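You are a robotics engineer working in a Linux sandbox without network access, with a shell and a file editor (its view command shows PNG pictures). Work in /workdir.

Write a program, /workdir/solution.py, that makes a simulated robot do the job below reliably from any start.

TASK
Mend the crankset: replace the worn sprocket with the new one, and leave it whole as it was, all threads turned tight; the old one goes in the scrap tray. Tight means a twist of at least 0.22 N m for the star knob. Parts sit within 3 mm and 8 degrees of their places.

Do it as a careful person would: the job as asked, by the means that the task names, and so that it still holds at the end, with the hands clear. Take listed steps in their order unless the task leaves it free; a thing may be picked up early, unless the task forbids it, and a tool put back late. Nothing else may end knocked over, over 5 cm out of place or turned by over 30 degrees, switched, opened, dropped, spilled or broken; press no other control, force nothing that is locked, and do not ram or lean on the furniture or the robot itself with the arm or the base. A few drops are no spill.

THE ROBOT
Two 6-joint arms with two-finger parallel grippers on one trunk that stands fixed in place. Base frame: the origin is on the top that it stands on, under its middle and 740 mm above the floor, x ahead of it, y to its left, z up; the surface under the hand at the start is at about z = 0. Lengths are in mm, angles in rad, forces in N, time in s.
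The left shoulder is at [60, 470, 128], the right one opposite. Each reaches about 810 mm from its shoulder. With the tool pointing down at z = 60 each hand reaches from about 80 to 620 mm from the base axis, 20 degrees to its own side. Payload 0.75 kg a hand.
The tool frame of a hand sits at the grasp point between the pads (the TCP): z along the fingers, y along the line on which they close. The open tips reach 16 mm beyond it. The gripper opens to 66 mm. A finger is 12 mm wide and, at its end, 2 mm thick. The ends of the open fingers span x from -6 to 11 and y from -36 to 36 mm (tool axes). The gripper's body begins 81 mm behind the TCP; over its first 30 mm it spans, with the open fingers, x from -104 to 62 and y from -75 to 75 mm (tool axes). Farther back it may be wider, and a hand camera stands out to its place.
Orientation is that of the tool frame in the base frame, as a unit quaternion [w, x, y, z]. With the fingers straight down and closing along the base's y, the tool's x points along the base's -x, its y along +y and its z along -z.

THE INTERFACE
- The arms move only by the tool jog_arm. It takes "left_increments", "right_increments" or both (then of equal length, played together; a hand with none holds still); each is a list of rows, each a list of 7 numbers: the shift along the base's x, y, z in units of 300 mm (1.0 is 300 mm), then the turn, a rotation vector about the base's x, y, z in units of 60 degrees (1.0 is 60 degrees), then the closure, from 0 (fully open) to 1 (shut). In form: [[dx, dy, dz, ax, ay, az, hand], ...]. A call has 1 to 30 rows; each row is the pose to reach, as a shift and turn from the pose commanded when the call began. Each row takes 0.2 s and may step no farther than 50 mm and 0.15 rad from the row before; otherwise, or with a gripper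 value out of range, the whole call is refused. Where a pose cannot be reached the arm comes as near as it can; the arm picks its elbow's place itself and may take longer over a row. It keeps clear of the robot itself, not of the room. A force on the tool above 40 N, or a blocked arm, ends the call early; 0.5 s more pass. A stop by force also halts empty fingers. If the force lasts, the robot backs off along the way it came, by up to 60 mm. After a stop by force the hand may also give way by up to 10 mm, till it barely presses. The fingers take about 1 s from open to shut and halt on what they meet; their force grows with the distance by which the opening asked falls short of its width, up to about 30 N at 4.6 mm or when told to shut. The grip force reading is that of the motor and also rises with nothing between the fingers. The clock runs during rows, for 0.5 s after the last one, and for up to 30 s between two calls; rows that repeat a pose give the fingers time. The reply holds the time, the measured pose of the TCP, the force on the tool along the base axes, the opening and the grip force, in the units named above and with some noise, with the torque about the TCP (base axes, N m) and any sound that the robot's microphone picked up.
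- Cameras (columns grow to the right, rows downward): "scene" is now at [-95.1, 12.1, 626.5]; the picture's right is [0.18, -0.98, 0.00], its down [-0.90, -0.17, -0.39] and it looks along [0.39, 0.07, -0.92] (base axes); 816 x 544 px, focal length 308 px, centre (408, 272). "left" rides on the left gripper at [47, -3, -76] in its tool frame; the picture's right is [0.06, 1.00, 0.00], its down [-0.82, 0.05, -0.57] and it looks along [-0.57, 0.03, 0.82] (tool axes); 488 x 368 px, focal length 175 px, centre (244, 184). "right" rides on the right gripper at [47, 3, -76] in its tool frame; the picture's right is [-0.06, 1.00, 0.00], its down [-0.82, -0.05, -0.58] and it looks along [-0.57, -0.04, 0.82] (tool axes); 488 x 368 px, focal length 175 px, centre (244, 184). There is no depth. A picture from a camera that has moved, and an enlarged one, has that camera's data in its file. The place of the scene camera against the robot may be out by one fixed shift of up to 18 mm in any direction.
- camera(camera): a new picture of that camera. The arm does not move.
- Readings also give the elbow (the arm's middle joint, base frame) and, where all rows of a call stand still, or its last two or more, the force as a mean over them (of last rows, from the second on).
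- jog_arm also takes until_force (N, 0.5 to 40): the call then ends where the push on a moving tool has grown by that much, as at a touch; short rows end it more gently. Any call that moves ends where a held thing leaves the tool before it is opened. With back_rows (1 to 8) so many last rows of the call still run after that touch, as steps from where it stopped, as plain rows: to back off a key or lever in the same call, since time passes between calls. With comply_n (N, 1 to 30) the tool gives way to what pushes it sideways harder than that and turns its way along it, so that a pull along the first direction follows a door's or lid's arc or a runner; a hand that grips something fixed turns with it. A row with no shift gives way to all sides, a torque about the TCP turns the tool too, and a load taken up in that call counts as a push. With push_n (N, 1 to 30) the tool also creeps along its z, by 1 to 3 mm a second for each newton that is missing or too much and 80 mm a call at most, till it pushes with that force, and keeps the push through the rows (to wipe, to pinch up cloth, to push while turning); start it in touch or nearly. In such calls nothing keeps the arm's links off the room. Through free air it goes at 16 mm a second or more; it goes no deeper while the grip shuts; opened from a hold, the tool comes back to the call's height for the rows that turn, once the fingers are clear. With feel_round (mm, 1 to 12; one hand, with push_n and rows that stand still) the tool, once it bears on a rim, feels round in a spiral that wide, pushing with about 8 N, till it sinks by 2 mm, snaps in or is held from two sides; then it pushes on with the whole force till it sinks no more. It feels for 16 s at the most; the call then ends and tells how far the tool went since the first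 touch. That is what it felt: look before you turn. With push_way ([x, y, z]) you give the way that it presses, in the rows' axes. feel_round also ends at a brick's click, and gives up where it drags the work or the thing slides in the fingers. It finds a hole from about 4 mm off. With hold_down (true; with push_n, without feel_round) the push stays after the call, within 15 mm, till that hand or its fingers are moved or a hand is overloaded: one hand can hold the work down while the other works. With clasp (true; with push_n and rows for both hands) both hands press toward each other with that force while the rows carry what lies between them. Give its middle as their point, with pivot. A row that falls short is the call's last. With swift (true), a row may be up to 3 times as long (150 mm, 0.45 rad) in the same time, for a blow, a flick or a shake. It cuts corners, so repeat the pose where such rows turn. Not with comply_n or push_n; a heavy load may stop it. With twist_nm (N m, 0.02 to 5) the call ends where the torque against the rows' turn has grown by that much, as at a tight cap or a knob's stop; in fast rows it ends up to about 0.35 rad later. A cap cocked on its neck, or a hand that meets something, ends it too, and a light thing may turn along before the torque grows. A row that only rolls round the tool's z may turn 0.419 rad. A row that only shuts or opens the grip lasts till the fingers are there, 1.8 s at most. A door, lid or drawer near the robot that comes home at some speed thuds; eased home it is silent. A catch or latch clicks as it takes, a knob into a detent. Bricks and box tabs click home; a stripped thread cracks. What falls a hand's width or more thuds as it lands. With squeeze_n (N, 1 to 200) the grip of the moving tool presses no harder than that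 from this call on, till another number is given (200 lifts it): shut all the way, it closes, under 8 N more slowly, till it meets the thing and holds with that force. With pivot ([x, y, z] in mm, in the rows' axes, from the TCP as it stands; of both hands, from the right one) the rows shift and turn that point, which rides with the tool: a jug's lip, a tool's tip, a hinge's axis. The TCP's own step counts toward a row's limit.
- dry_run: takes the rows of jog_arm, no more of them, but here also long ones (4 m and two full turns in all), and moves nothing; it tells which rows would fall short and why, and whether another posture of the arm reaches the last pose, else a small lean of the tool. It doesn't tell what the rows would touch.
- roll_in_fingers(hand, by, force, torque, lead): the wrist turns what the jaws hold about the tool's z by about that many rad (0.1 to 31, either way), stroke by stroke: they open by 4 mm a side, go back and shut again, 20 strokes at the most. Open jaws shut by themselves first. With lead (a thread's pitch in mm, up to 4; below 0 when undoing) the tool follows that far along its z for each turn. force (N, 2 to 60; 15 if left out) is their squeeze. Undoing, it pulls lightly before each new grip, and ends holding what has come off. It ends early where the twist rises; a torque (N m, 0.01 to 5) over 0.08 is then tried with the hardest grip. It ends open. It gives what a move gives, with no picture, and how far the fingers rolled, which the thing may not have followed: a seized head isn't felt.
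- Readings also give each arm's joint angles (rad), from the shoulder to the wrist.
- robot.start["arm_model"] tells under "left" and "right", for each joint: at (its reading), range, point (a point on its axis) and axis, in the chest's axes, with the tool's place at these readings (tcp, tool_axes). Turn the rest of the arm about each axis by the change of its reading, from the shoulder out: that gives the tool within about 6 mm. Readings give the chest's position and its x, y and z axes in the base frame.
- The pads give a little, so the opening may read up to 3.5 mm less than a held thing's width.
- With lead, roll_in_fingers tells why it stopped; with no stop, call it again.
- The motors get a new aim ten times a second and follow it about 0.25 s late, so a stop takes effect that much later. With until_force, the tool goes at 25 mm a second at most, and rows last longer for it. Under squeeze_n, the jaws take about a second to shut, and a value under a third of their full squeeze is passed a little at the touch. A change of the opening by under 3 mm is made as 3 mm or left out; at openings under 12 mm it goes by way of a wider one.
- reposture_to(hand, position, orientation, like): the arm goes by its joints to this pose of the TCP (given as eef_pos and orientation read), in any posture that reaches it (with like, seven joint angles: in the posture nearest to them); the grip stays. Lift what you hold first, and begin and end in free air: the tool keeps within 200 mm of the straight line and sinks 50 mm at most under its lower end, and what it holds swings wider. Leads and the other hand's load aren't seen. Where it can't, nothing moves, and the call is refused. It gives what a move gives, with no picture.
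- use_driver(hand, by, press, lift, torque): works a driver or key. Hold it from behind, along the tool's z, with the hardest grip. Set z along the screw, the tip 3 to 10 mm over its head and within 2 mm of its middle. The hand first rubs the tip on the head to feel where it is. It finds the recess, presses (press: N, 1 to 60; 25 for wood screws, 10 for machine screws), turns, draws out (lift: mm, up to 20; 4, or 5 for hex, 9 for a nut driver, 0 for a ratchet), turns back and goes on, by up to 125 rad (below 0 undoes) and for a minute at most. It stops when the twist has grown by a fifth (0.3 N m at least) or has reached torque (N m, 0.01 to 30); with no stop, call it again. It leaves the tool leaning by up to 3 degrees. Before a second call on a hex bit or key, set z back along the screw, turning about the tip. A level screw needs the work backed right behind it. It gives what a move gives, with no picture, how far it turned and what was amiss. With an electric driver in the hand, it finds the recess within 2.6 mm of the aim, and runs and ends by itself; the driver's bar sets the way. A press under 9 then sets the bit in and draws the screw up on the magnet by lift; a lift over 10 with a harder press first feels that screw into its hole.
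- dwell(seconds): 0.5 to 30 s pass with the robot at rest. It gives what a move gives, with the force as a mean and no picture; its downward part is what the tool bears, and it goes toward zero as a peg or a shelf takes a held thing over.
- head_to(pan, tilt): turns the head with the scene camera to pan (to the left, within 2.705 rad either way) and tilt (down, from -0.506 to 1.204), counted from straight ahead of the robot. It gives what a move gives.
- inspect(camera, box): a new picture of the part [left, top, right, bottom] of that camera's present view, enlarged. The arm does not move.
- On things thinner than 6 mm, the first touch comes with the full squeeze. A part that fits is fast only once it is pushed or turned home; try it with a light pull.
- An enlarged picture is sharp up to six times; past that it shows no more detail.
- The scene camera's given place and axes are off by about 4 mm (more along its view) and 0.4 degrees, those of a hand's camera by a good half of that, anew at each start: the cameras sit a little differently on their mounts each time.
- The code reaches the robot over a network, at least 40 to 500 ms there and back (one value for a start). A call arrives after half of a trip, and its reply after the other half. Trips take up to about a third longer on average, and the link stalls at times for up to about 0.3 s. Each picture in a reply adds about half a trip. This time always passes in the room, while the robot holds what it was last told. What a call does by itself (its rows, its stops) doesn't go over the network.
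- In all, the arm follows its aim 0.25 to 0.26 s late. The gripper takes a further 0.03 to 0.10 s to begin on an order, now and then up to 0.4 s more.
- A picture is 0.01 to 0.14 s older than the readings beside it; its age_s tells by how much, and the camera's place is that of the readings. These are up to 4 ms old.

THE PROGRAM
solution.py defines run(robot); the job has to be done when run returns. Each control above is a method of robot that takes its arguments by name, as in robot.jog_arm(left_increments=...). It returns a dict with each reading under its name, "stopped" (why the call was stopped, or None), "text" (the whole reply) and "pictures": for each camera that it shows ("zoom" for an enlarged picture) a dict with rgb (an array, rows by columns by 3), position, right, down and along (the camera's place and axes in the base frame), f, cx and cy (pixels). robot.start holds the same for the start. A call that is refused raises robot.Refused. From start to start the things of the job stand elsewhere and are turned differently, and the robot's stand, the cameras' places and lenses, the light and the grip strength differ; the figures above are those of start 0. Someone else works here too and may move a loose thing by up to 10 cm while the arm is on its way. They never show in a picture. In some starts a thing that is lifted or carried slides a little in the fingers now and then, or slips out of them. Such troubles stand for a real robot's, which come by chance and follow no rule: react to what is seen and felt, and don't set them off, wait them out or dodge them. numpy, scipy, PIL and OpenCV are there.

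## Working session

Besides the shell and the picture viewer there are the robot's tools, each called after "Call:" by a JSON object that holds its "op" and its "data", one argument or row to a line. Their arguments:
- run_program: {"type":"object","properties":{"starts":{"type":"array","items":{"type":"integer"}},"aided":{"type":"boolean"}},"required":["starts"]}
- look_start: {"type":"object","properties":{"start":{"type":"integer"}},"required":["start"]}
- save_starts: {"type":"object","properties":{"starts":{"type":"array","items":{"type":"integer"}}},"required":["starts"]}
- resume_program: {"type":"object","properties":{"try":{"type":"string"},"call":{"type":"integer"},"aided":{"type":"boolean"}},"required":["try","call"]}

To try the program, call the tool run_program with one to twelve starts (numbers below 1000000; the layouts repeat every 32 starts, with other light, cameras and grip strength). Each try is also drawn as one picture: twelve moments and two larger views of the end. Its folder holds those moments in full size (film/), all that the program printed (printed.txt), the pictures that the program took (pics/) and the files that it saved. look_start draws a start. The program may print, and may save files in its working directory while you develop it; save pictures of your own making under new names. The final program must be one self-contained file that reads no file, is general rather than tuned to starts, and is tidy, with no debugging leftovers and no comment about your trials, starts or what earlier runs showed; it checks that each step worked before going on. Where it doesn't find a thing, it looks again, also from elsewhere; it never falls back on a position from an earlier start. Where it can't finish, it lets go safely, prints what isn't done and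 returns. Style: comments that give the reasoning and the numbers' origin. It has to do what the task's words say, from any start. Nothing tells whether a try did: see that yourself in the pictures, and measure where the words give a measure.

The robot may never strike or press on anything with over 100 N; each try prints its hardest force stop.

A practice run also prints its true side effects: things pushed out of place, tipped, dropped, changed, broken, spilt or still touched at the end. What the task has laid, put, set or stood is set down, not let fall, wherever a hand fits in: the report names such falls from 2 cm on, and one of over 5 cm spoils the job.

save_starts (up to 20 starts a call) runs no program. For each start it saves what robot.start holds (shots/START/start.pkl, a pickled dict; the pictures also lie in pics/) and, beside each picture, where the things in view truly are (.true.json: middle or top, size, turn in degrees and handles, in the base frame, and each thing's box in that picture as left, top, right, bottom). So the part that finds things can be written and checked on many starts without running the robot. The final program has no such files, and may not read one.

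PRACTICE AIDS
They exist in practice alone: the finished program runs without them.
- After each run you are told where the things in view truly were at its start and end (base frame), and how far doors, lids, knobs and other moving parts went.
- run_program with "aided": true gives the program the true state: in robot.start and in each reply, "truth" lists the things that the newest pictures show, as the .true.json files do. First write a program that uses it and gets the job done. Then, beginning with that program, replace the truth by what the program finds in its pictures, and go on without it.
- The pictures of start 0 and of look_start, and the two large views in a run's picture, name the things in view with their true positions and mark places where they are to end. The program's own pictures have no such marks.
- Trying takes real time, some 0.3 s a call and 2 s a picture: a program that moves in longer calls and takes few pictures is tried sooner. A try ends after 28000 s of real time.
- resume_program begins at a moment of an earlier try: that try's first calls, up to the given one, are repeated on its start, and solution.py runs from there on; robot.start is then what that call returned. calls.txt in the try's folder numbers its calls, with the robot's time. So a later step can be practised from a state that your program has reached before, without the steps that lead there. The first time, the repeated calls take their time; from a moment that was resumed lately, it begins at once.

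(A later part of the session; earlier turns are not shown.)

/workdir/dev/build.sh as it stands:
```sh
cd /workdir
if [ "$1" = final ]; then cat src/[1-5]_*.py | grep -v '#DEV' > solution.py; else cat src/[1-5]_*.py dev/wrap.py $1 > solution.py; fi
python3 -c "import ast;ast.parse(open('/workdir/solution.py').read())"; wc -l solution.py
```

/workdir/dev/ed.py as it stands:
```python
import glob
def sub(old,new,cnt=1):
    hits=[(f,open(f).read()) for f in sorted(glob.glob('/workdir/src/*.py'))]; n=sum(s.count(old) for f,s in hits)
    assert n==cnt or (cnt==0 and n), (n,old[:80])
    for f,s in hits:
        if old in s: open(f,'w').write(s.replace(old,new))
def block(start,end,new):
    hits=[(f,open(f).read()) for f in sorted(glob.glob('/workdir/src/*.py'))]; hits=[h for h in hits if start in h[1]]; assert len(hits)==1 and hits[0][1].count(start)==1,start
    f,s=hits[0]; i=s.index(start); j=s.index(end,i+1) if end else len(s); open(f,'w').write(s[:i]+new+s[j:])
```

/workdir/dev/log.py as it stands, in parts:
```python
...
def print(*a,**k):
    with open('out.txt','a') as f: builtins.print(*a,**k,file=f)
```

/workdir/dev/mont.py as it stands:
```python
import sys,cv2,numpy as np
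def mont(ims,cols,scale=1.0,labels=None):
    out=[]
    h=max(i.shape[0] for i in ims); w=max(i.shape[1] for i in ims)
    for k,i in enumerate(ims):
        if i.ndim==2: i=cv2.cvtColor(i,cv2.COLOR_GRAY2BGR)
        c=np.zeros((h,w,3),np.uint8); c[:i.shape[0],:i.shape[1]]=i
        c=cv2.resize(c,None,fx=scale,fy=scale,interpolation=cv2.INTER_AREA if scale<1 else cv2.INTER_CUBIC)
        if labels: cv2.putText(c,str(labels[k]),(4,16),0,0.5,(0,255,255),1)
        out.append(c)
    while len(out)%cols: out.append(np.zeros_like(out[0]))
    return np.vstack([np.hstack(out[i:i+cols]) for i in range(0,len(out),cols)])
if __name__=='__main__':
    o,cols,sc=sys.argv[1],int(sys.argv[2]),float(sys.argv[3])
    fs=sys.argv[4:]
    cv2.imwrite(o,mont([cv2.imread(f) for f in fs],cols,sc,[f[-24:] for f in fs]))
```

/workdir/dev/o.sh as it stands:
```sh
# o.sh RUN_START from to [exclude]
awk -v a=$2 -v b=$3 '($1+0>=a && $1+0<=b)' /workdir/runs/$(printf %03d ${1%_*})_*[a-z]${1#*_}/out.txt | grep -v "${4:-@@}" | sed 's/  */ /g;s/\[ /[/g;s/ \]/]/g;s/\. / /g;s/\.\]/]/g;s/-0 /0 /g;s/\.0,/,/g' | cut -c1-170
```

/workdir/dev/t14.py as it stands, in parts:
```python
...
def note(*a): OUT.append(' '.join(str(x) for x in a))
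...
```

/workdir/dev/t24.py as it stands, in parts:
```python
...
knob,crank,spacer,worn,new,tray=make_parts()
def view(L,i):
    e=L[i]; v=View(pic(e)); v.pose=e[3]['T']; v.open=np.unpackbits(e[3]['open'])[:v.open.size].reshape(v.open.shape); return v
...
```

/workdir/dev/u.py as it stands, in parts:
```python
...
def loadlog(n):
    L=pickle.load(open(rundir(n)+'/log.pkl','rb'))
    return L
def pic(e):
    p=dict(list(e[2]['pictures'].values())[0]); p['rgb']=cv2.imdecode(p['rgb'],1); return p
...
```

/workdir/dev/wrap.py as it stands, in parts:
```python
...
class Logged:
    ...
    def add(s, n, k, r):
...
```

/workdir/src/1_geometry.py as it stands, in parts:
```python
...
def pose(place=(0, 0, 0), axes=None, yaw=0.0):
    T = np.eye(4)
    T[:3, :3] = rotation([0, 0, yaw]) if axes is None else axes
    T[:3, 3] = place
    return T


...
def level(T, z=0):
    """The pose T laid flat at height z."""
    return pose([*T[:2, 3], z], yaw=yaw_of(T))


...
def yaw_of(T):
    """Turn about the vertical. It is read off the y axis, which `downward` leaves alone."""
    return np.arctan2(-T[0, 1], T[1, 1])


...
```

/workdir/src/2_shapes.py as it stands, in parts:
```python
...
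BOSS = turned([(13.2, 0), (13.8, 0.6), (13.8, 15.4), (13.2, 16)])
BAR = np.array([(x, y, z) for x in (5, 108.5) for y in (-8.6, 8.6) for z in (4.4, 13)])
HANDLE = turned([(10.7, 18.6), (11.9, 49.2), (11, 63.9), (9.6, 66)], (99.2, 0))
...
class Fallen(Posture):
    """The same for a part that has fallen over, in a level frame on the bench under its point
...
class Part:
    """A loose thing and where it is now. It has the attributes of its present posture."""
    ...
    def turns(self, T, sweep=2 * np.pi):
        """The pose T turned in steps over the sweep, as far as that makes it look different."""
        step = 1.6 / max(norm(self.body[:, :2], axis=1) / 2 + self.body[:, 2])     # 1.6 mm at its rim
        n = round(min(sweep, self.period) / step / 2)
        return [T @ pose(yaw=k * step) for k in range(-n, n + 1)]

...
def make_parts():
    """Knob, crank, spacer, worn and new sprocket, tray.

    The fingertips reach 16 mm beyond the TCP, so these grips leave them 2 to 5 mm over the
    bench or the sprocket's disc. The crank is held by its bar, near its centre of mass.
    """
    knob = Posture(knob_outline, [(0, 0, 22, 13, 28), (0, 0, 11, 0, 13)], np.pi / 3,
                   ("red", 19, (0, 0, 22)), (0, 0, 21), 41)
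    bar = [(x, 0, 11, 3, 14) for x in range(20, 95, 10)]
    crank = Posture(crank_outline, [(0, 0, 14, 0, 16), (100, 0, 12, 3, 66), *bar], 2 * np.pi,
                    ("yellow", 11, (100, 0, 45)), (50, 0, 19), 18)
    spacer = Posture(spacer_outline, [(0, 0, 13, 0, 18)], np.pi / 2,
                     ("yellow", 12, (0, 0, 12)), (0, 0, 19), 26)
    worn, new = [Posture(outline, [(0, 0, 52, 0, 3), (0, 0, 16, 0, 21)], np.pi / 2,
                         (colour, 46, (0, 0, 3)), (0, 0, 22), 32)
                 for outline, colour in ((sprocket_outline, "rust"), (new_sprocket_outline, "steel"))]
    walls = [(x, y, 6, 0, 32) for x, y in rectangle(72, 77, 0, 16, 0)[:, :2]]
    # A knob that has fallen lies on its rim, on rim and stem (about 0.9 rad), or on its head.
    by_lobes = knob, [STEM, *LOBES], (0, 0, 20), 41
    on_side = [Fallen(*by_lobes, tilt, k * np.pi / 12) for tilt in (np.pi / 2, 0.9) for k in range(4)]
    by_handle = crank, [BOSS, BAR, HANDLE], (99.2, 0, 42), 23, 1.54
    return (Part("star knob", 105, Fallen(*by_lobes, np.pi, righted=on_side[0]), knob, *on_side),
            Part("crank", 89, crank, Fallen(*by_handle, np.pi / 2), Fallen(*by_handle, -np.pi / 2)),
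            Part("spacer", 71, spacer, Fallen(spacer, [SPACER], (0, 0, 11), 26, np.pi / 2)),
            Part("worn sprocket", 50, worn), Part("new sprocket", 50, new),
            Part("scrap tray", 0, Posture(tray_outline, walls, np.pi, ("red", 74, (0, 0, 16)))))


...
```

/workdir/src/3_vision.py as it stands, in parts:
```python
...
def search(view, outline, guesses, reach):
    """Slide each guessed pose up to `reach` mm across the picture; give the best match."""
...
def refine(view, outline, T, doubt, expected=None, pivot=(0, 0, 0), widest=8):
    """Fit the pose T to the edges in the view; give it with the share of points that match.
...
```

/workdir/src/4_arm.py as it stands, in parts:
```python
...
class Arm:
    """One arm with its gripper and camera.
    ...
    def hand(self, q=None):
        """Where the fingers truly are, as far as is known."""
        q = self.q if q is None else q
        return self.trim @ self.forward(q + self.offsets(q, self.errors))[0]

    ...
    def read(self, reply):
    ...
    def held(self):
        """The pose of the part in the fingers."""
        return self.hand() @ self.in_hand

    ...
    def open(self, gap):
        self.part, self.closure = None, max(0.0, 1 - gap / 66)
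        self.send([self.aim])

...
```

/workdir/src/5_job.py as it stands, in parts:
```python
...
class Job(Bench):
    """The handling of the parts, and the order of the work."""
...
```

Call:
{"op": "run_program", "data": {
  "starts": [9,6,0,1,7,8,14,15,20,25],
  "aided": true
}}

```text
start 9: the program ran to its end; ended at 1244 s after 739 calls; force stops 0; side effects: none; picture: runs/029_start9/film.png
truly, at the start (base frame, mm): new sprocket middle [154.0, 240.0, 11.0], turned -67.0 degrees; shaft spacer middle [0.0, 190.0, 80.0], turned 90.0 degrees; crank arm middle [48.0, 190.0, 122.0], turned 0.0 degrees; star knob middle [0.0, 190.0, 119.0], turned 90.0 degrees; worn sprocket middle [0.0, 190.0, 61.0], turned 90.0 degrees; scrap tray top [20.0, -210.0, 4.0], turned 90.0 degrees
truly, at the end (base frame, mm): new sprocket middle [0.0, 190.0, 61.0], turned -180.0 degrees; shaft spacer middle [0.0, 190.0, 80.0], turned 90.0 degrees; crank arm middle [48.0, 188.0, 122.0], turned -2.0 degrees; star knob middle [0.0, 190.0, 119.0], turned 91.0 degrees; worn sprocket middle [18.0, -211.0, 15.0], turned 91.0 degrees; scrap tray top [20.0, -210.0, 4.0], turned 90.0 degrees
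The new sprocket is on, the star knob is tight and the worn one is in the tray.
calls 740 time 1243.5 cpu 51

start 6: the program ran to its end; ended at 904 s after 590 calls; force stops 0; side effects: none; picture: runs/029_start6/film.png
truly, at the start (base frame, mm): new sprocket middle [152.0, 24.0, 11.0], turned 152.0 degrees; shaft spacer middle [100.0, 190.0, 80.0], turned 90.0 degrees; crank arm middle [148.0, 190.0, 122.0], turned 0.0 degrees; star knob middle [100.0, 190.0, 119.0], turned 90.0 degrees; worn sprocket middle [100.0, 190.0, 61.0], turned 90.0 degrees; scrap tray top [120.0, -210.0, 4.0], turned 90.0 degrees; scrap tray middle [120.0, -210.0, 16.0], turned 90.0 degrees
truly, at the end (base frame, mm): new sprocket middle [100.0, 190.0, 61.0], turned -180.0 degrees; shaft spacer middle [100.0, 190.0, 80.0], turned 90.0 degrees; crank arm middle [148.0, 189.0, 122.0], turned -2.0 degrees; star knob middle [100.0, 190.0, 119.0], turned 92.0 degrees; worn sprocket middle [119.0, -211.0, 15.0], turned 91.0 degrees; scrap tray top [120.0, -210.0, 4.0], turned 90.0 degrees; scrap tray middle [120.0, -210.0, 16.0], turned 90.0 degrees
The new sprocket is on, the star knob is tight and the worn one is in the tray.
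calls 591 time 904.3 cpu 26

start 0: the program ran to its end; ended at 541 s after 241 calls; force stops 0; side effects: none; picture: runs/029_start0/film.png
truly, at the start (base frame, mm): new sprocket middle [19.0, -202.0, 11.0], turned -49.0 degrees; shaft spacer middle [150.0, -140.0, 80.0], turned -90.0 degrees; crank arm middle [102.0, -140.0, 122.0], turned -180.0 degrees; star knob middle [150.0, -140.0, 119.0], turned -90.0 degrees; worn sprocket middle [150.0, -140.0, 61.0], turned -90.0 degrees; scrap tray top [130.0, 260.0, 4.0], turned -90.0 degrees; sealed grease tub middle [520.0, -420.0, 30.0], turned -103.0 degrees; scrap tray middle [130.0, 260.0, 16.0], turned -90.0 degrees
truly, at the end (base frame, mm): new sprocket middle [19.0, -202.0, 11.0], turned -49.0 degrees; shaft spacer middle [150.0, -140.0, 80.0], turned -90.0 degrees; crank arm middle [50.0, -133.0, 62.0], turned 175.0 degrees; star knob middle [282.0, -346.0, 14.0], turned -57.0 degrees; worn sprocket middle [150.0, -140.0, 61.0], turned -90.0 degrees; scrap tray top [130.0, 260.0, 4.0], turned -90.0 degrees; sealed grease tub middle [520.0, -420.0, 30.0], turned -103.0 degrees; scrap tray middle [130.0, 260.0, 16.0], turned -90.0 degrees
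Stopped: the crank was not found lying where it can be taken. Not done: remove the crank; remove the spacer; remove the worn sprocket; fit the new sprocket; fit the spacer; fit the crank; fit the star knob; scrap the worn sprocket.
calls 242 time 540.9 cpu 132

start 1: the program ran to its end; ended at 1003 s after 591 calls; force stops 0; side effects: none; picture: runs/029_start1/film.png
truly, at the start (base frame, mm): new sprocket middle [156.0, -9.0, 11.0], turned 86.0 degrees; shaft spacer middle [50.0, 240.0, 80.0], turned 90.0 degrees; crank arm middle [98.0, 240.0, 122.0], turned 0.0 degrees; star knob middle [50.0, 240.0, 119.0], turned 90.0 degrees; worn sprocket middle [50.0, 240.0, 61.0], turned 90.0 degrees; scrap tray top [70.0, -160.0, 4.0], turned 90.0 degrees
truly, at the end (base frame, mm): new sprocket middle [50.0, 240.0, 61.0], turned 90.0 degrees; shaft spacer middle [50.0, 240.0, 80.0], turned 90.0 degrees; crank arm middle [98.0, 240.0, 122.0], turned -1.0 degrees; star knob middle [50.0, 240.0, 119.0], turned 30.0 degrees; worn sprocket middle [68.0, -160.0, 15.0], turned 91.0 degrees; scrap tray top [70.0, -160.0, 4.0], turned 90.0 degrees
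The new sprocket is on, the star knob is tight and the worn one is in the tray.
calls 592 time 1002.7 cpu 26

start 7: the program ran to its end; ended at 1129 s after 692 calls; force stops 0; side effects: none; picture: runs/029_start7/film.png
truly, at the start (base frame, mm): new sprocket middle [230.0, 0.0, 11.0], turned -85.0 degrees; shaft spacer middle [100.0, 140.0, 80.0], turned 90.0 degrees; crank arm middle [148.0, 140.0, 122.0], turned 0.0 degrees; star knob middle [100.0, 140.0, 119.0], turned 90.0 degrees; worn sprocket middle [100.0, 140.0, 61.0], turned 90.0 degrees; scrap tray top [120.0, -260.0, 4.0], turned 90.0 degrees; scrap tray middle [120.0, -260.0, 16.0], turned 90.0 degrees
truly, at the end (base frame, mm): new sprocket middle [100.0, 140.0, 61.0], turned -90.0 degrees; shaft spacer middle [100.0, 140.0, 80.0], turned 90.0 degrees; crank arm middle [148.0, 138.0, 122.0], turned -2.0 degrees; star knob middle [100.0, 140.0, 119.0], turned 152.0 degrees; worn sprocket middle [118.0, -265.0, 15.0], turned 89.0 degrees; scrap tray top [120.0, -260.0, 4.0], turned 90.0 degrees; scrap tray middle [120.0, -260.0, 16.0], turned 90.0 degrees
The new sprocket is on, the star knob is tight and the worn one is in the tray.
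calls 693 time 1128.9 cpu 34

start 8: the program ran to its end; ended at 1353 s after 761 calls; force stops 0; side effects: none; picture: runs/029_start8/film.png
truly, at the start (base frame, mm): new sprocket middle [149.0, -34.0, 11.0], turned -82.0 degrees; shaft spacer middle [150.0, -240.0, 80.0], turned -90.0 degrees; crank arm middle [102.0, -240.0, 122.0], turned -180.0 degrees; star knob middle [150.0, -240.0, 119.0], turned -90.0 degrees; worn sprocket middle [150.0, -240.0, 61.0], turned -90.0 degrees; scrap tray top [130.0, 160.0, 4.0], turned -90.0 degrees
truly, at the end (base frame, mm): new sprocket middle [150.0, -240.0, 61.0], turned -89.0 degrees; shaft spacer middle [150.0, -240.0, 80.0], turned -90.0 degrees; crank arm middle [102.0, -238.0, 122.0], turned 178.0 degrees; star knob middle [150.0, -240.0, 119.0], turned -37.0 degrees; worn sprocket middle [124.0, 160.0, 15.0], turned -90.0 degrees; scrap tray top [130.0, 160.0, 4.0], turned -90.0 degrees; sealed grease tub middle [520.0, -520.0, 30.0], turned -103.0 degrees
The new sprocket is on, the star knob is tight and the worn one is in the tray.
calls 762 time 1352.8 cpu 37

start 14: the program ran to its end; ended at 1060 s after 645 calls; force stops 1, the hardest at 40 N; side effects: none; picture: runs/029_start14/film.png
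truly, at the start (base frame, mm): new sprocket middle [133.0, 122.0, 11.0], turned -93.0 degrees; shaft spacer middle [0.0, 240.0, 80.0], turned 90.0 degrees; crank arm middle [48.0, 240.0, 122.0], turned 0.0 degrees; star knob middle [0.0, 240.0, 119.0], turned 90.0 degrees; worn sprocket middle [0.0, 240.0, 61.0], turned 90.0 degrees; scrap tray top [20.0, -160.0, 4.0], turned 90.0 degrees
truly, at the end (base frame, mm): new sprocket middle [0.0, 240.0, 61.0], turned -90.0 degrees; shaft spacer middle [0.0, 240.0, 80.0], turned 90.0 degrees; crank arm middle [48.0, 238.0, 122.0], turned -2.0 degrees; star knob middle [0.0, 240.0, 119.0], turned -133.0 degrees; worn sprocket middle [17.0, -158.0, 15.0], turned 93.0 degrees; scrap tray top [23.0, -134.0, 4.0], turned 89.0 degrees
The new sprocket is on, the star knob is tight and the worn one is in the tray.
calls 646 time 1059.7 cpu 29

start 15: the program ran to its end; ended at 999 s after 582 calls; force stops 0; side effects: none; picture: runs/029_start15/film.png
truly, at the start (base frame, mm): new sprocket middle [23.0, -168.0, 11.0], turned -89.0 degrees; shaft spacer middle [150.0, -240.0, 80.0], turned -90.0 degrees; crank arm middle [102.0, -240.0, 122.0], turned -180.0 degrees; star knob middle [150.0, -240.0, 119.0], turned -90.0 degrees; worn sprocket middle [150.0, -240.0, 61.0], turned -90.0 degrees; scrap tray top [130.0, 160.0, 4.0], turned -90.0 degrees; sealed grease tub middle [520.0, -520.0, 30.0], turned -103.0 degrees
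truly, at the end (base frame, mm): new sprocket middle [150.0, -240.0, 61.0], turned -90.0 degrees; shaft spacer middle [150.0, -240.0, 80.0], turned -90.0 degrees; crank arm middle [102.0, -240.0, 122.0], turned 179.0 degrees; star knob middle [150.0, -240.0, 119.0], turned 47.0 degrees; worn sprocket middle [130.0, 159.0, 15.0], turned -91.0 degrees; scrap tray top [130.0, 160.0, 4.0], turned -90.0 degrees; sealed grease tub middle [520.0, -520.0, 30.0], turned -103.0 degrees
The new sprocket is on, the star knob is tight and the worn one is in the tray.
calls 583 time 999.3 cpu 38

start 20: the program ran to its end; ended at 1172 s after 739 calls; force stops 0; side effects: none; picture: runs/029_start20/film.png
truly, at the start (base frame, mm): new sprocket middle [270.0, 16.0, 11.0], turned -78.0 degrees; shaft spacer middle [150.0, 140.0, 80.0], turned 90.0 degrees; crank arm middle [198.0, 140.0, 122.0], turned 0.0 degrees; star knob middle [150.0, 140.0, 119.0], turned 90.0 degrees; worn sprocket middle [150.0, 140.0, 61.0], turned 90.0 degrees; scrap tray top [247.0, -156.0, 4.0], turned -178.0 degrees
truly, at the end (base frame, mm): new sprocket middle [150.0, 140.0, 61.0], turned -90.0 degrees; shaft spacer middle [150.0, 140.0, 80.0], turned 90.0 degrees; crank arm middle [198.0, 138.0, 122.0], turned -2.0 degrees; star knob middle [150.0, 140.0, 119.0], turned -73.0 degrees; worn sprocket middle [247.0, -156.0, 15.0], turned 93.0 degrees; scrap tray top [247.0, -156.0, 4.0], turned -178.0 degrees; scrap tray middle [247.0, -156.0, 16.0], turned -178.0 degrees
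The new sprocket is on, the star knob is tight and the worn one is in the tray.
calls 740 time 1172.0 cpu 36

start 25: the program ran to its end; ended at 1313 s after 745 calls; force stops 0; side effects: none; picture: runs/029_start25/film.png
truly, at the start (base frame, mm): new sprocket middle [138.0, 18.0, 11.0], turned 79.0 degrees; shaft spacer middle [0.0, 190.0, 80.0], turned 90.0 degrees; crank arm middle [48.0, 190.0, 122.0], turned 0.0 degrees; star knob middle [0.0, 190.0, 119.0], turned 90.0 degrees; worn sprocket middle [0.0, 190.0, 61.0], turned 90.0 degrees; scrap tray top [20.0, -210.0, 4.0], turned 90.0 degrees
truly, at the end (base frame, mm): new sprocket middle [0.0, 190.0, 61.0], turned 1.0 degrees; shaft spacer middle [0.0, 190.0, 80.0], turned 90.0 degrees; crank arm middle [48.0, 189.0, 122.0], turned -2.0 degrees; star knob middle [0.0, 190.0, 119.0], turned 31.0 degrees; worn sprocket middle [18.0, -210.0, 15.0], turned -90.0 degrees; scrap tray top [20.0, -210.0, 4.0], turned 90.0 degrees
The new sprocket is on, the star knob is tight and the worn one is in the tray.
calls 746 time 1312.4 cpu 36
```

```bash
cd /workdir/runs; grep -H "INJECT\|CRAMP\|LOST\|STOPPED\|ODD\|AGAIN\|EARLY" 029_*/out.txt | sed 's/029_start//;s/\/out.txt//;s/  */ /g;s/(the readings.*\[\]//' | cut -c1-170; cd ../dev; bash o.sh 29_0 140 175 | tail -24
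```

```text
0:174 STOPPED stopped in row 7 (right hand): the held thing left the tool; the commanded pose is now the measured one [] [ 100.5 -141. 132.8] [ -0.2 -41.1 -40.8 -2.8 36.8
0:174 LOST crank [ 100.5 -141. 132.8]
1:340 INJECT star knob [131.8 92.9] 2
14:354 INJECT star knob [-89.4 29.3] 21
14:632 STOPPED stopped in row 4 (right hand): the force on the tool passed its limit at 40 N  [ 18.4 -158.7 23.6] [ -5.4 7.3 0.3 6.6 -11.3 13.2]
15:322 INJECT star knob [136.6 -57.7] 1
20:339 INJECT star knob [129.7 58. ] 2
20:395 CRAMPED star knob
20:472 STOPPED stopped in row 7 (left hand): the held thing left the tool; the commanded pose is now the measured one [] [226.8 255.9 46.1] [ -3.7 -21.2 -7.4 -1.8 -11.1 0
20:472 LOST crank [226.8 255.9 46.1]
25:339 INJECT star knob [129.5 31.3] 7
25:388 CRAMPED star knob
6:330 INJECT star knob [118.9 -55.5] 6
7:344 INJECT star knob [127.5 -28.7] 10
7:395 CRAMPED star knob
8:370 INJECT star knob [137.5 4.7] 12
8:428 CRAMPED star knob
9:365 INJECT star knob [125.9 7.4] 4
9:421 CRAMPED star knob
140 undo -1 40.5 [0.7 0 0.6 0.1 -0.1] [0 2 -1] -0.03
141 pull 3.5 [0 0 -5]
142 shut star knob 40.5 [0 0 -5]
143 travel [282 -345 46] 150.0 z 152.0 2 12 12
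145 grip star knob [-0.4 0.6 0.9 -0.4 0.1 -10.7] [-0.9 0.2 20.4] 0.97 40.5 T[281, -345, 41.0],-57,1
147 reach 1 [-0.7 -0.4 -0.8 0.1 0.1 -0] [-5 -2 -0]
148 lower 5 [-0.3 -0.7 7.4 0.1 -0.3 0.1] [2 0 4]
149 lower 5 [-0.3 -0.7 6.1 0 -0.2 -0] [-6 -5 18]
153 locate star knob [281.8 -345.6 0.4] [0 0 0.4 0 0.1 -0] 0.98 T[282, -346, 14.0],-57,0
153 == remove crank
153 travel [295 -470 315] 121.0 z 315.0 2 12 12
157 spot for worn sprocket [192 15] 180.0 29.0 61.0
159 spot for crank [219 -264] 180.0 29.0 42.0
161 spot for spacer [255 -201] 120.0 18.0 29.0
161 travel [101 -140 160] -180.0 z 318.0 2 12 12
164 stand [0.7 0.2 0.1 0 0.2 0] 0.99
165 reach 0 [0.8 -0.5 -0.4 -0.1 0 -0.3] [0 2 5]
172 reach 5 [-0.3 0.7 -0.9 0.1 0.1 0] [-1 -6 -1]
173 shut crank 17.1 [-2 -7 -0]
174 STOPPED stopped in row 7 (right hand): the held thing left the tool; the commanded pose is now the measured one [] [100.5 -141 132.8] [-0.2 -41.1 -40.8 -2.8 36.8 -2.7
174 LOST crank [100.5 -141 132.8]
```

View /workdir/runs/029_start0/film.png

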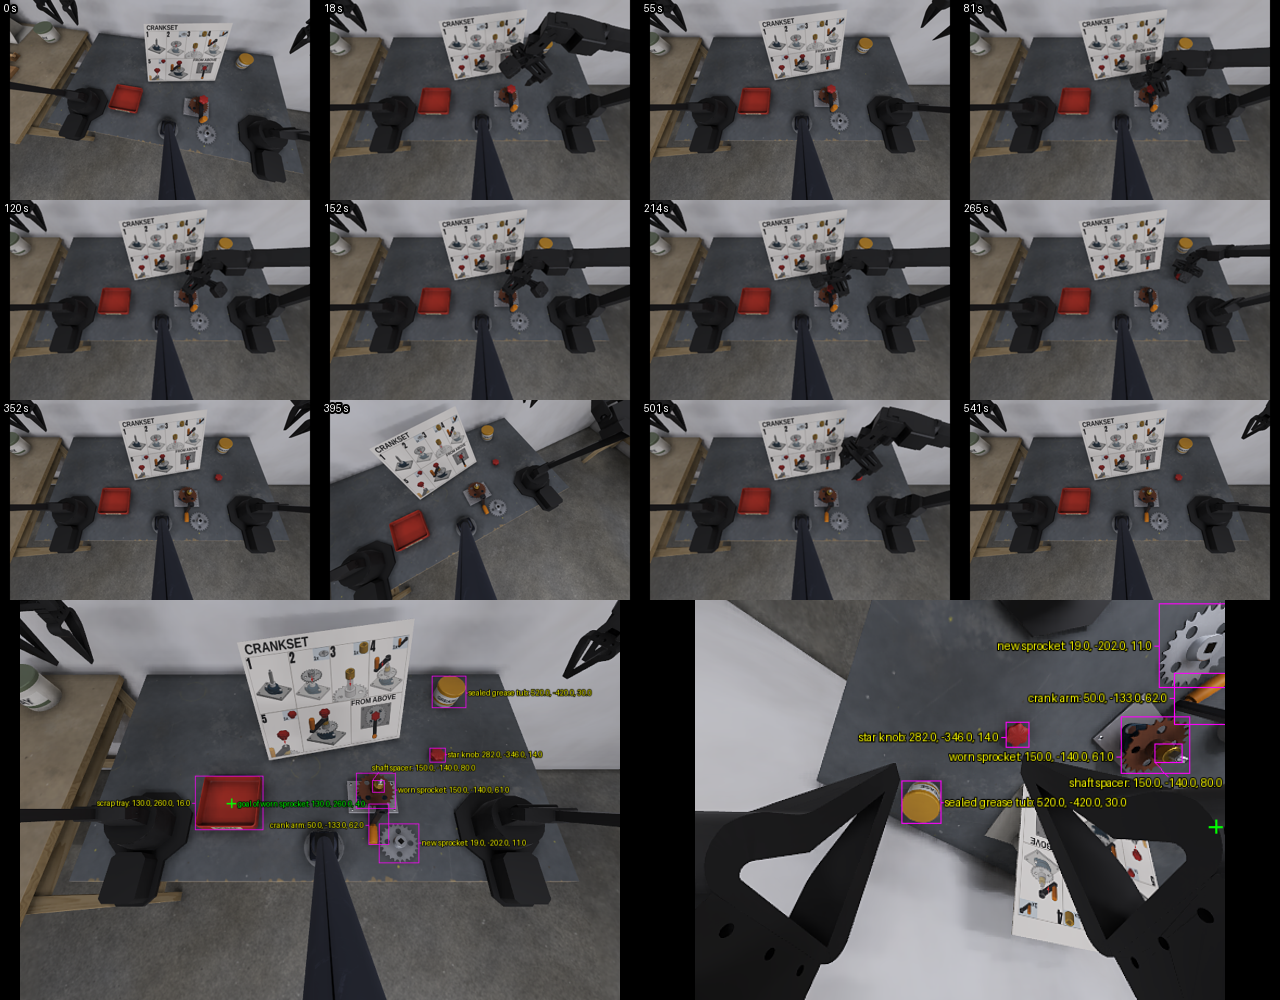

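```bash
cd /workdir/dev; python3 - <<'EOF'
from u import *
L=loadlog('29_0'); idx=[i for i in range(174,len(L)) if L[i][2]['pictures']]
print([(i,L[i][0][:3],L[i][1].get('camera','')[:1]) for i in idx][:30])
for t in L[idx[2]][2]['truth']:
    if 'crank' in t['name']: print(t)
ims=[cv2.resize(pic(L[i])['rgb'][:,:,::-1],(488,368)) for i in idx if L[i][0]=='inspect']
sel=[0,1,len(ims)-4,len(ims)-3,len(ims)-2,len(ims)-1]
cv2.imwrite('m.png',mont([ims[k] for k in sel],3,1,[str(k) for k in sel]))
EOF
```

```text
[(185, 'ins', 'r'), (188, 'cam', 's'), (189, 'ins', 's'), (190, 'ins', 's'), (191, 'ins', 's'), (192, 'ins', 's'), (194, 'cam', 's'), (195, 'ins', 's'), (196, 'ins', 's'), (197, 'ins', 's'), (198, 'ins', 's'), (200, 'cam', 's'), (201, 'ins', 's'), (202, 'ins', 's'), (203, 'ins', 's'), (204, 'ins', 's'), (206, 'cam', 's'), (207, 'ins', 's'), (208, 'ins', 's'), (209, 'ins', 's'), (210, 'ins', 's'), (213, 'cam', 'r'), (214, 'ins', 'r'), (217, 'cam', 'r'), (218, 'ins', 'r'), (222, 'cam', 'r'), (223, 'ins', 'r'), (224, 'ins', 'r'), (225, 'ins', 'r'), (226, 'ins', 'r')]
{'name': 'crank arm', 'centre': [50.0, -133.0, 62.0], 'size': [124.0, 28.0, 66.0], 'yaw': 175.0, 'tilt': 87, 'foot_top_z': [-2.0, 125.0]}
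```

View /workdir/dev/m.png

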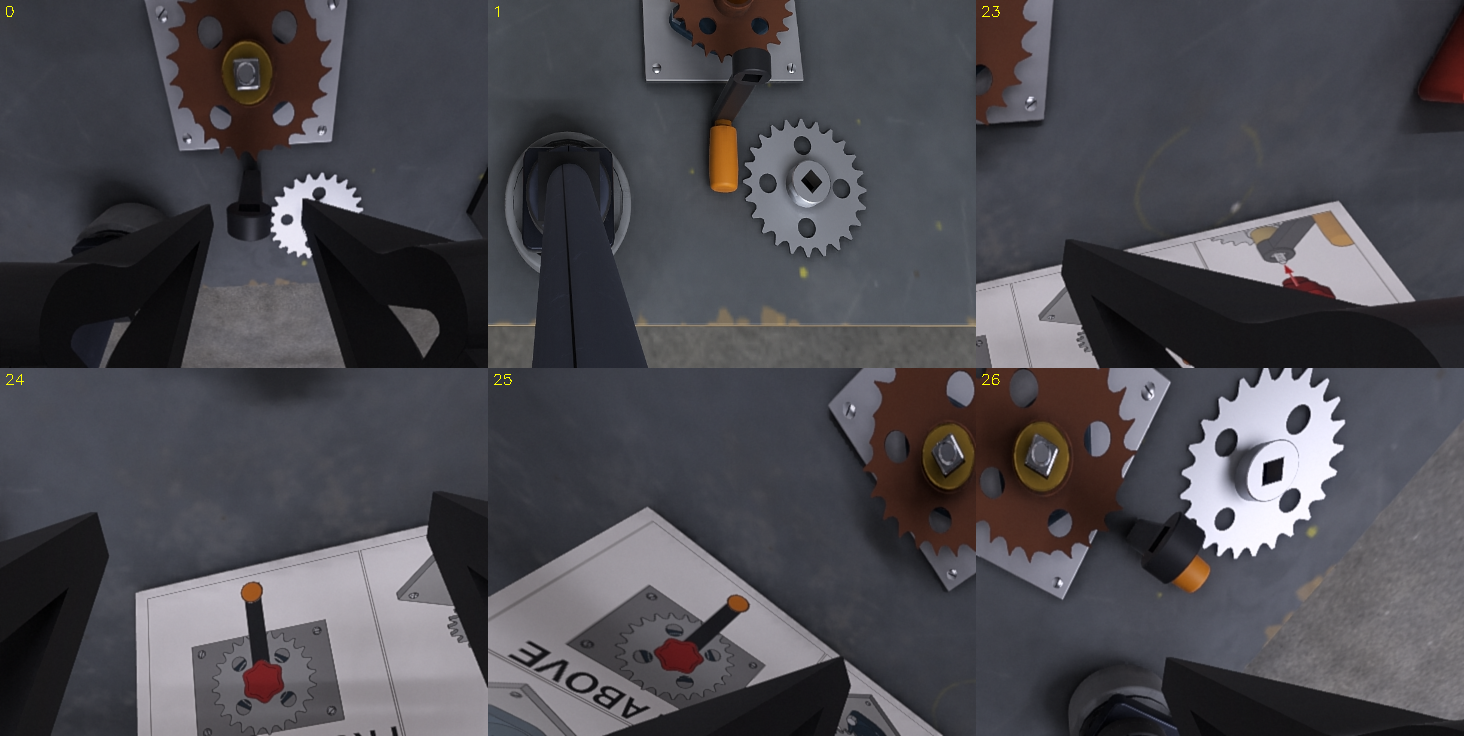

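```bash
cd /workdir/dev; cat > e32.py <<'EOF'
from ed import *
sub('''    by_handle = crank, [BOSS, BAR, HANDLE], (99.2, 0, 42), 23, 1.54
''','''    # A crank that has fallen lies on its side, or stands on its handle with the bar up. Then only
    # the leaning hand with its camera underneath keeps clear of the boss.
    flat = [Fallen(crank, [BOSS, BAR, HANDLE], (99.2, 0, 42), 23, 1.54, s * np.pi / 2) for s in (1, -1)]
    on_handle = Fallen(crank, [BOSS, BAR, HANDLE], (44, 0, 17), 18, 1.52)
    on_handle.holds = on_handle.holds[2:3]
''')
sub('''Part("crank", 89, crank, Fallen(*by_handle, np.pi / 2), Fallen(*by_handle, -np.pi / 2)),''','''Part("crank", 89, crank, *flat, on_handle),''')
EOF
python3 e32.py; cat > x_lift.py <<'EOF'

# ---- slips injected early in a lift off the shaft (development only)
DONE = set(); RNG = []
send0 = Arm.send
def send(self, aims):
    if not RNG: RNG.append(np.random.default_rng(int(abs(self.q).sum() * 1e6)))
    p = self.part
    if p and p.name in WHICH and p.name not in DONE:
        lift = RNG[0].uniform(22, 30)
        up = [k for k, a in enumerate(aims) if (self.hand(a - self.band[:, 0]) @ self.in_hand)[2, 3] > p.seat + lift + 4]
        if up:
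            DONE.add(p.name); send0(self, aims[:up[0] + 1]); note('INJECT', p.name, self.held()[:3, 3])
            self.closure = 1 - (self.gap + 6) / 66; send0(self, [self.aim] * 2)
            self.closure = 1.0; self.aim_known = False
            return send0(self, [self.aim] * 2)
    return send0(self, aims)
Arm.send = send
WHICH = ('crank', 'spacer')
prepare0 = Job.prepare
def prepare(self):
    prepare0(self); self.steps = self.steps[:3] + self.steps[5:7]
Job.prepare = prepare
EOF
bash build.sh dev/x_lift.py; python3 - <<'EOF'
from t24 import *
L=loadlog('29_0'); v=view(L,189)
for crank.posture in crank.postures:
    x,y,z=crank.colour[2]
    T=search(v,crank.outline,[T@pose([-x,-y,0]) for T in crank.turns(pose([40,-133,0]))],20)
    T,q=refine(v,crank.outline,T,[20,20,5,.01,.01,.1],level(T)); print(round(q,2),T[:3,3],np.degrees(yaw_of(T)))
print(crank.grip, crank.holds[0].hand)
EOF
```

```text
1960 solution.py
0.29 [ -14.54 -196.11   -0.56] 51.645519245694466
0.38 [  37.56 -132.53   -1.21] -3.115927640752988
0.24 [  38.08 -133.67   -5.34] 0.24471195435536575
0.88 [  66.22 -134.25    1.52] 176.24722634417375
[ 0.    0.   65.72] [[ 0.66 -0.   -0.75  0.  ]
 [-0.   -1.    0.    0.  ]
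 [-0.75  0.   -0.66  0.  ]
 [ 0.    0.    0.    1.  ]]
```

Call:
{"op": "run_program", "data": {
  "starts": [0,2,3,4,11,12,16,17,21,26],
  "aided": true
}}

```text
start 0: the program ran to its end; ended at 735 s after 386 calls; force stops 0; side effects: none; picture: runs/030_start0/film.png
truly, at the start (base frame, mm): new sprocket middle [19.0, -202.0, 11.0], turned -49.0 degrees; shaft spacer middle [150.0, -140.0, 80.0], turned -90.0 degrees; crank arm middle [102.0, -140.0, 122.0], turned -180.0 degrees; star knob middle [150.0, -140.0, 119.0], turned -90.0 degrees; worn sprocket middle [150.0, -140.0, 61.0], turned -90.0 degrees; scrap tray top [130.0, 260.0, 4.0], turned -90.0 degrees; sealed grease tub middle [520.0, -420.0, 30.0], turned -103.0 degrees; scrap tray middle [130.0, 260.0, 16.0], turned -90.0 degrees
truly, at the end (base frame, mm): new sprocket middle [19.0, -202.0, 11.0], turned -49.0 degrees; shaft spacer middle [150.0, -140.0, 80.0], turned -90.0 degrees; crank arm middle [100.0, -140.0, 119.0], turned -180.0 degrees; star knob middle [284.0, -343.0, 14.0], turned -75.0 degrees; worn sprocket middle [150.0, -140.0, 61.0], turned -91.0 degrees; scrap tray top [130.0, 260.0, 4.0], turned -90.0 degrees; sealed grease tub middle [520.0, -420.0, 30.0], turned -103.0 degrees; scrap tray middle [130.0, 260.0, 16.0], turned -90.0 degrees
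The new sprocket is on, the star knob is tight and the worn one is in the tray.
calls 387 time 734.5 cpu 49

start 2: the program ran to its end; ended at 356 s after 212 calls; force stops 0; side effects: none; picture: runs/030_start2/film.png
truly, at the start (base frame, mm): new sprocket middle [154.0, 80.0, 11.0], turned -145.0 degrees; shaft spacer middle [50.0, 240.0, 80.0], turned 90.0 degrees; crank arm middle [98.0, 240.0, 122.0], turned 0.0 degrees; star knob middle [50.0, 240.0, 119.0], turned 90.0 degrees; worn sprocket middle [50.0, 240.0, 61.0], turned 90.0 degrees; scrap tray top [70.0, -160.0, 4.0], turned 90.0 degrees
truly, at the end (base frame, mm): new sprocket middle [154.0, 80.0, 11.0], turned -145.0 degrees; shaft spacer middle [50.0, 240.0, 80.0], turned 90.0 degrees; crank arm middle [157.0, 230.0, 61.0], turned 49.0 degrees; star knob middle [212.0, 177.0, 14.0], turned 136.0 degrees; worn sprocket middle [50.0, 240.0, 61.0], turned 90.0 degrees; scrap tray top [70.0, -160.0, 4.0], turned 90.0 degrees
Stopped: the crank could not be gripped on the shaft. Not done: remove the crank; remove the spacer; fit the spacer; fit the crank.
calls 213 time 356.0 cpu 9

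start 3: the program ran to its end; ended at 1435 s after 536 calls; force stops 0; side effects: none; picture: runs/030_start3/film.png
truly, at the start (base frame, mm): new sprocket middle [186.0, 177.0, 11.0], turned -108.0 degrees; shaft spacer middle [50.0, 240.0, 80.0], turned 90.0 degrees; crank arm middle [98.0, 240.0, 122.0], turned 0.0 degrees; star knob middle [50.0, 240.0, 119.0], turned 90.0 degrees; worn sprocket middle [50.0, 240.0, 61.0], turned 90.0 degrees; scrap tray top [70.0, -160.0, 4.0], turned 90.0 degrees
truly, at the end (base frame, mm): new sprocket middle [186.0, 177.0, 11.0], turned -108.0 degrees; shaft spacer middle [50.0, 240.0, 80.0], turned 90.0 degrees; crank arm middle [131.0, 151.0, 26.0], turned 61.0 degrees; star knob middle [-95.0, 278.0, 14.0], turned 134.0 degrees; worn sprocket middle [50.0, 240.0, 61.0], turned 90.0 degrees; scrap tray top [70.0, -160.0, 4.0], turned 90.0 degrees
Stopped: the crank could not be picked up. Not done: fit the crank.
calls 537 time 1434.9 cpu 695

start 4: the program ran to its end; ended at 697 s after 354 calls; force stops 0; side effects: none; picture: runs/030_start4/film.png
truly, at the start (base frame, mm): new sprocket middle [165.0, 46.0, 11.0], turned -145.0 degrees; shaft spacer middle [100.0, 190.0, 80.0], turned 90.0 degrees; crank arm middle [148.0, 190.0, 122.0], turned 0.0 degrees; star knob middle [100.0, 190.0, 119.0], turned 90.0 degrees; worn sprocket middle [100.0, 190.0, 61.0], turned 90.0 degrees; scrap tray top [120.0, -210.0, 4.0], turned 90.0 degrees; scrap tray middle [120.0, -210.0, 16.0], turned 90.0 degrees
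truly, at the end (base frame, mm): new sprocket middle [165.0, 46.0, 11.0], turned -145.0 degrees; shaft spacer middle [100.0, 190.0, 80.0], turned 90.0 degrees; crank arm middle [150.0, 190.0, 119.0], turned 0.0 degrees; star knob middle [253.0, 366.0, 14.0], turned 173.0 degrees; worn sprocket middle [100.0, 190.0, 61.0], turned 90.0 degrees; scrap tray top [120.0, -210.0, 4.0], turned 90.0 degrees; scrap tray middle [120.0, -210.0, 16.0], turned 90.0 degrees
The new sprocket is on, the star knob is tight and the worn one is in the tray.
calls 355 time 696.6 cpu 46

start 11: the program ran to its end; ended at 568 s after 358 calls; force stops 0; side effects: none; picture: runs/030_start11/film.png
truly, at the start (base frame, mm): new sprocket middle [256.0, 109.0, 11.0], turned -153.0 degrees; shaft spacer middle [100.0, 190.0, 80.0], turned 90.0 degrees; crank arm middle [148.0, 190.0, 122.0], turned 0.0 degrees; star knob middle [100.0, 190.0, 119.0], turned 90.0 degrees; worn sprocket middle [100.0, 190.0, 61.0], turned 90.0 degrees; scrap tray top [120.0, -210.0, 4.0], turned 90.0 degrees; scrap tray middle [120.0, -210.0, 16.0], turned 90.0 degrees
truly, at the end (base frame, mm): new sprocket middle [256.0, 109.0, 11.0], turned -153.0 degrees; shaft spacer middle [100.0, 190.0, 80.0], turned 90.0 degrees; crank arm middle [150.0, 190.0, 119.0], turned 0.0 degrees; star knob middle [216.0, 285.0, 14.0], turned 164.0 degrees; worn sprocket middle [100.0, 190.0, 61.0], turned 90.0 degrees; scrap tray top [120.0, -210.0, 4.0], turned 90.0 degrees; scrap tray middle [120.0, -210.0, 16.0], turned 90.0 degrees
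The new sprocket is on, the star knob is tight and the worn one is in the tray.
calls 359 time 567.8 cpu 21

start 12: the program ran to its end; ended at 794 s after 418 calls; force stops 0; side effects: none; picture: runs/030_start12/film.png
truly, at the start (base frame, mm): new sprocket middle [210.0, -30.0, 11.0], turned -37.0 degrees; shaft spacer middle [150.0, -240.0, 80.0], turned -90.0 degrees; crank arm middle [102.0, -240.0, 122.0], turned -180.0 degrees; star knob middle [150.0, -240.0, 119.0], turned -90.0 degrees; worn sprocket middle [150.0, -240.0, 61.0], turned -90.0 degrees; scrap tray top [130.0, 160.0, 4.0], turned -90.0 degrees; leaflet middle [439.0, -108.0, 133.0], turned -99.0 degrees; sealed grease tub middle [520.0, -520.0, 30.0], turned -103.0 degrees
truly, at the end (base frame, mm): new sprocket middle [210.0, -30.0, 11.0], turned -37.0 degrees; shaft spacer middle [150.0, -240.0, 80.0], turned -91.0 degrees; crank arm middle [100.0, -240.0, 119.0], turned 180.0 degrees; star knob middle [240.0, -151.0, 14.0], turned -24.0 degrees; worn sprocket middle [150.0, -240.0, 61.0], turned -90.0 degrees; scrap tray top [130.0, 160.0, 4.0], turned -90.0 degrees; sealed grease tub middle [520.0, -520.0, 30.0], turned -103.0 degrees
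The new sprocket is on, the star knob is tight and the worn one is in the tray.
calls 419 time 793.4 cpu 55

start 16: the program ran to its end; ended at 1665 s after 578 calls; force stops 0; side effects: none; picture: runs/030_start16/film.png
truly, at the start (base frame, mm): new sprocket middle [207.0, 100.0, 11.0], turned -23.0 degrees; shaft spacer middle [100.0, 190.0, 80.0], turned 90.0 degrees; crank arm middle [148.0, 190.0, 122.0], turned 0.0 degrees; star knob middle [100.0, 190.0, 119.0], turned 90.0 degrees; worn sprocket middle [100.0, 190.0, 61.0], turned 90.0 degrees; scrap tray top [120.0, -210.0, 4.0], turned 90.0 degrees; scrap tray middle [120.0, -210.0, 16.0], turned 90.0 degrees
truly, at the end (base frame, mm): new sprocket middle [207.0, 99.0, 11.0], turned -23.0 degrees; shaft spacer middle [100.0, 190.0, 80.0], turned 90.0 degrees; crank arm middle [174.0, 157.0, 44.0], turned -12.0 degrees; star knob middle [223.0, 278.0, 14.0], turned 161.0 degrees; worn sprocket middle [100.0, 190.0, 61.0], turned 90.0 degrees; scrap tray top [120.0, -210.0, 4.0], turned 90.0 degrees; scrap tray middle [120.0, -210.0, 16.0], turned 90.0 degrees
Stopped: the crank could not be picked up. Not done: fit the crank.
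calls 579 time 1665.1 cpu 790

start 17: the program ran to its end; ended at 783 s after 377 calls; force stops 0; side effects: none; picture: runs/030_start17/film.png
truly, at the start (base frame, mm): new sprocket middle [139.0, -41.0, 11.0], turned -119.0 degrees; shaft spacer middle [150.0, -240.0, 80.0], turned -90.0 degrees; crank arm middle [102.0, -240.0, 122.0], turned -180.0 degrees; star knob middle [150.0, -240.0, 119.0], turned -90.0 degrees; worn sprocket middle [150.0, -240.0, 61.0], turned -90.0 degrees; scrap tray top [130.0, 160.0, 4.0], turned -90.0 degrees; leaflet middle [428.0, -170.0, 133.0], turned -91.0 degrees; sealed grease tub middle [520.0, -520.0, 30.0], turned -103.0 degrees
truly, at the end (base frame, mm): new sprocket middle [139.0, -41.0, 11.0], turned -119.0 degrees; shaft spacer middle [150.0, -240.0, 80.0], turned -90.0 degrees; crank arm middle [100.0, -240.0, 119.0], turned -180.0 degrees; star knob middle [37.0, -147.0, 14.0], turned -66.0 degrees; worn sprocket middle [150.0, -240.0, 61.0], turned -90.0 degrees; scrap tray top [130.0, 160.0, 4.0], turned -90.0 degrees; sealed grease tub middle [520.0, -520.0, 30.0], turned -103.0 degrees; leaflet middle [428.0, -170.0, 133.0], turned -91.0 degrees
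The new sprocket is on, the star knob is tight and the worn one is in the tray.
calls 378 time 783.1 cpu 45

start 21: the program ran to its end; ended at 473 s after 224 calls; force stops 0; side effects: none; picture: runs/030_start21/film.png
truly, at the start (base frame, mm): new sprocket middle [14.0, -177.0, 11.0], turned -138.0 degrees; shaft spacer middle [150.0, -140.0, 80.0], turned -90.0 degrees; crank arm middle [102.0, -140.0, 122.0], turned -180.0 degrees; star knob middle [150.0, -140.0, 119.0], turned -90.0 degrees; worn sprocket middle [150.0, -140.0, 61.0], turned -90.0 degrees; scrap tray top [130.0, 260.0, 4.0], turned -90.0 degrees; sealed grease tub middle [520.0, -420.0, 30.0], turned -103.0 degrees
truly, at the end (base frame, mm): new sprocket middle [14.0, -177.0, 11.0], turned -138.0 degrees; shaft spacer middle [150.0, -140.0, 80.0], turned -90.0 degrees; crank arm middle [69.0, -147.0, 67.0], turned -154.0 degrees; star knob middle [289.0, -363.0, 14.0], turned -63.0 degrees; worn sprocket middle [150.0, -140.0, 61.0], turned -90.0 degrees; scrap tray top [130.0, 260.0, 4.0], turned -90.0 degrees; sealed grease tub middle [520.0, -420.0, 30.0], turned -103.0 degrees
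Stopped: the crank was not found lying where it can be taken. Not done: remove the crank; remove the spacer; fit the spacer; fit the crank.
calls 225 time 473.0 cpu 144

start 26: the program ran to its end; ended at 939 s after 397 calls; force stops 0; side effects: none; picture: runs/030_start26/film.png
truly, at the start (base frame, mm): new sprocket middle [141.0, 72.0, 11.0], turned 4.0 degrees; shaft spacer middle [50.0, 240.0, 80.0], turned 90.0 degrees; crank arm middle [98.0, 240.0, 122.0], turned 0.0 degrees; star knob middle [50.0, 240.0, 119.0], turned 90.0 degrees; worn sprocket middle [50.0, 240.0, 61.0], turned 90.0 degrees; scrap tray top [70.0, -160.0, 4.0], turned 90.0 degrees
truly, at the end (base frame, mm): new sprocket middle [141.0, 72.0, 11.0], turned 4.0 degrees; shaft spacer middle [50.0, 240.0, 80.0], turned 90.0 degrees; crank arm middle [107.0, 275.0, 49.0], turned 14.0 degrees; star knob middle [-34.0, 142.0, 14.0], turned 132.0 degrees; worn sprocket middle [50.0, 240.0, 61.0], turned 90.0 degrees; scrap tray top [70.0, -160.0, 4.0], turned 90.0 degrees
Stopped: the crank could not be picked up. Not done: fit the crank.
calls 398 time 939.3 cpu 256
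```

```bash
cd /workdir/dev; python3 - <<'EOF'
from u import *
ims=[];lab=[]
for s in (0,2,3,4,11,12,16,17,21,26):
    L=loadlog(f'30_{s}'); lines=open(f'../runs/030_start{s}/out.txt').read().splitlines()
    inj=[l for l in lines if 'INJECT' in l]; k=int(inj[0].split()[0])
    idx=[i for i in range(k,len(L)) if L[i][2]['pictures']]
    t=[t for i in idx[:3] for t in L[i][2]['truth'] if 'crank' in t['name']][0]
    print(s,[l.split()[-1] for l in inj],t['centre'],t['yaw'],t['tilt'],t['foot_top_z'], [' '.join(l.split()[:4]) for l in lines if 'ODD' in l][:3])
    j=[i for i in idx if L[i][0]=='inspect' and L[i][1]['camera']=='scene']
    if s in (2,3,16,21,26,12):
        ims.append(cv2.resize(pic(L[j[0] if j else idx[0]])['rgb'][:,:,::-1],(488,340))); lab.append(f'{s}:{j[0] if j else idx[0]}')
cv2.imwrite('m.png',mont(ims,3,1,lab))
EOF
grep -h "shaft crank" ../runs/030_start2/out.txt
```

```text
0 [']', '95.1]'] [78.0, -56.0, 15.0] -125.0 94 [-3.0, 34.0] ['297 grasp ODD 0', '319 grasp ODD 49']
2 [']'] [157.0, 230.0, 61.0] 49.0 88 [-2.0, 125.0] []
3 ['110.5]', '98.7]'] [131.0, 151.0, 26.0] 61.0 60 [-5.0, 58.0] ['321 grasp ODD 39', '356 grasp ODD 39', '396 grasp ODD 39']
4 ['115.9]', '94.2]'] [231.0, 253.0, 13.0] -107.0 88 [-4.0, 31.0] ['291 grasp ODD 39']
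11 ['110.8]', '97.8]'] [154.0, 187.0, 121.0] 2.0 16 [72.0, 169.0] []
12 ['112.2]', '97.7]'] [8.0, -268.0, 13.0] -5.0 88 [-4.0, 31.0] ['293 grasp ODD 0', '322 grasp ODD 39']
16 ['111.3]', '92.7]'] [173.0, 157.0, 44.0] -12.0 88 [-5.0, 94.0] ['309 grasp ODD 39', '348 grasp ODD 39', '355 grasp ODD 48']
17 ['118.8]', ']'] [42.0, -248.0, 61.0] 130.0 88 [-2.0, 125.0] ['310 grasp ODD 48']
21 ['111.6]'] [69.0, -147.0, 67.0] -154.0 66 [-3.0, 137.0] []
26 ['112.3]', '96.4]'] [107.0, 275.0, 49.0] 14.0 92 [-7.0, 105.0] ['287 grasp ODD 0', '297 grasp ODD 48', '317 grasp ODD 48']
176   shaft crank [-0.5  0.5 -4.3  0.9 -3.2 -9.2] 0.54 T[157.0, 230.0, 61.0],49.0,88
```

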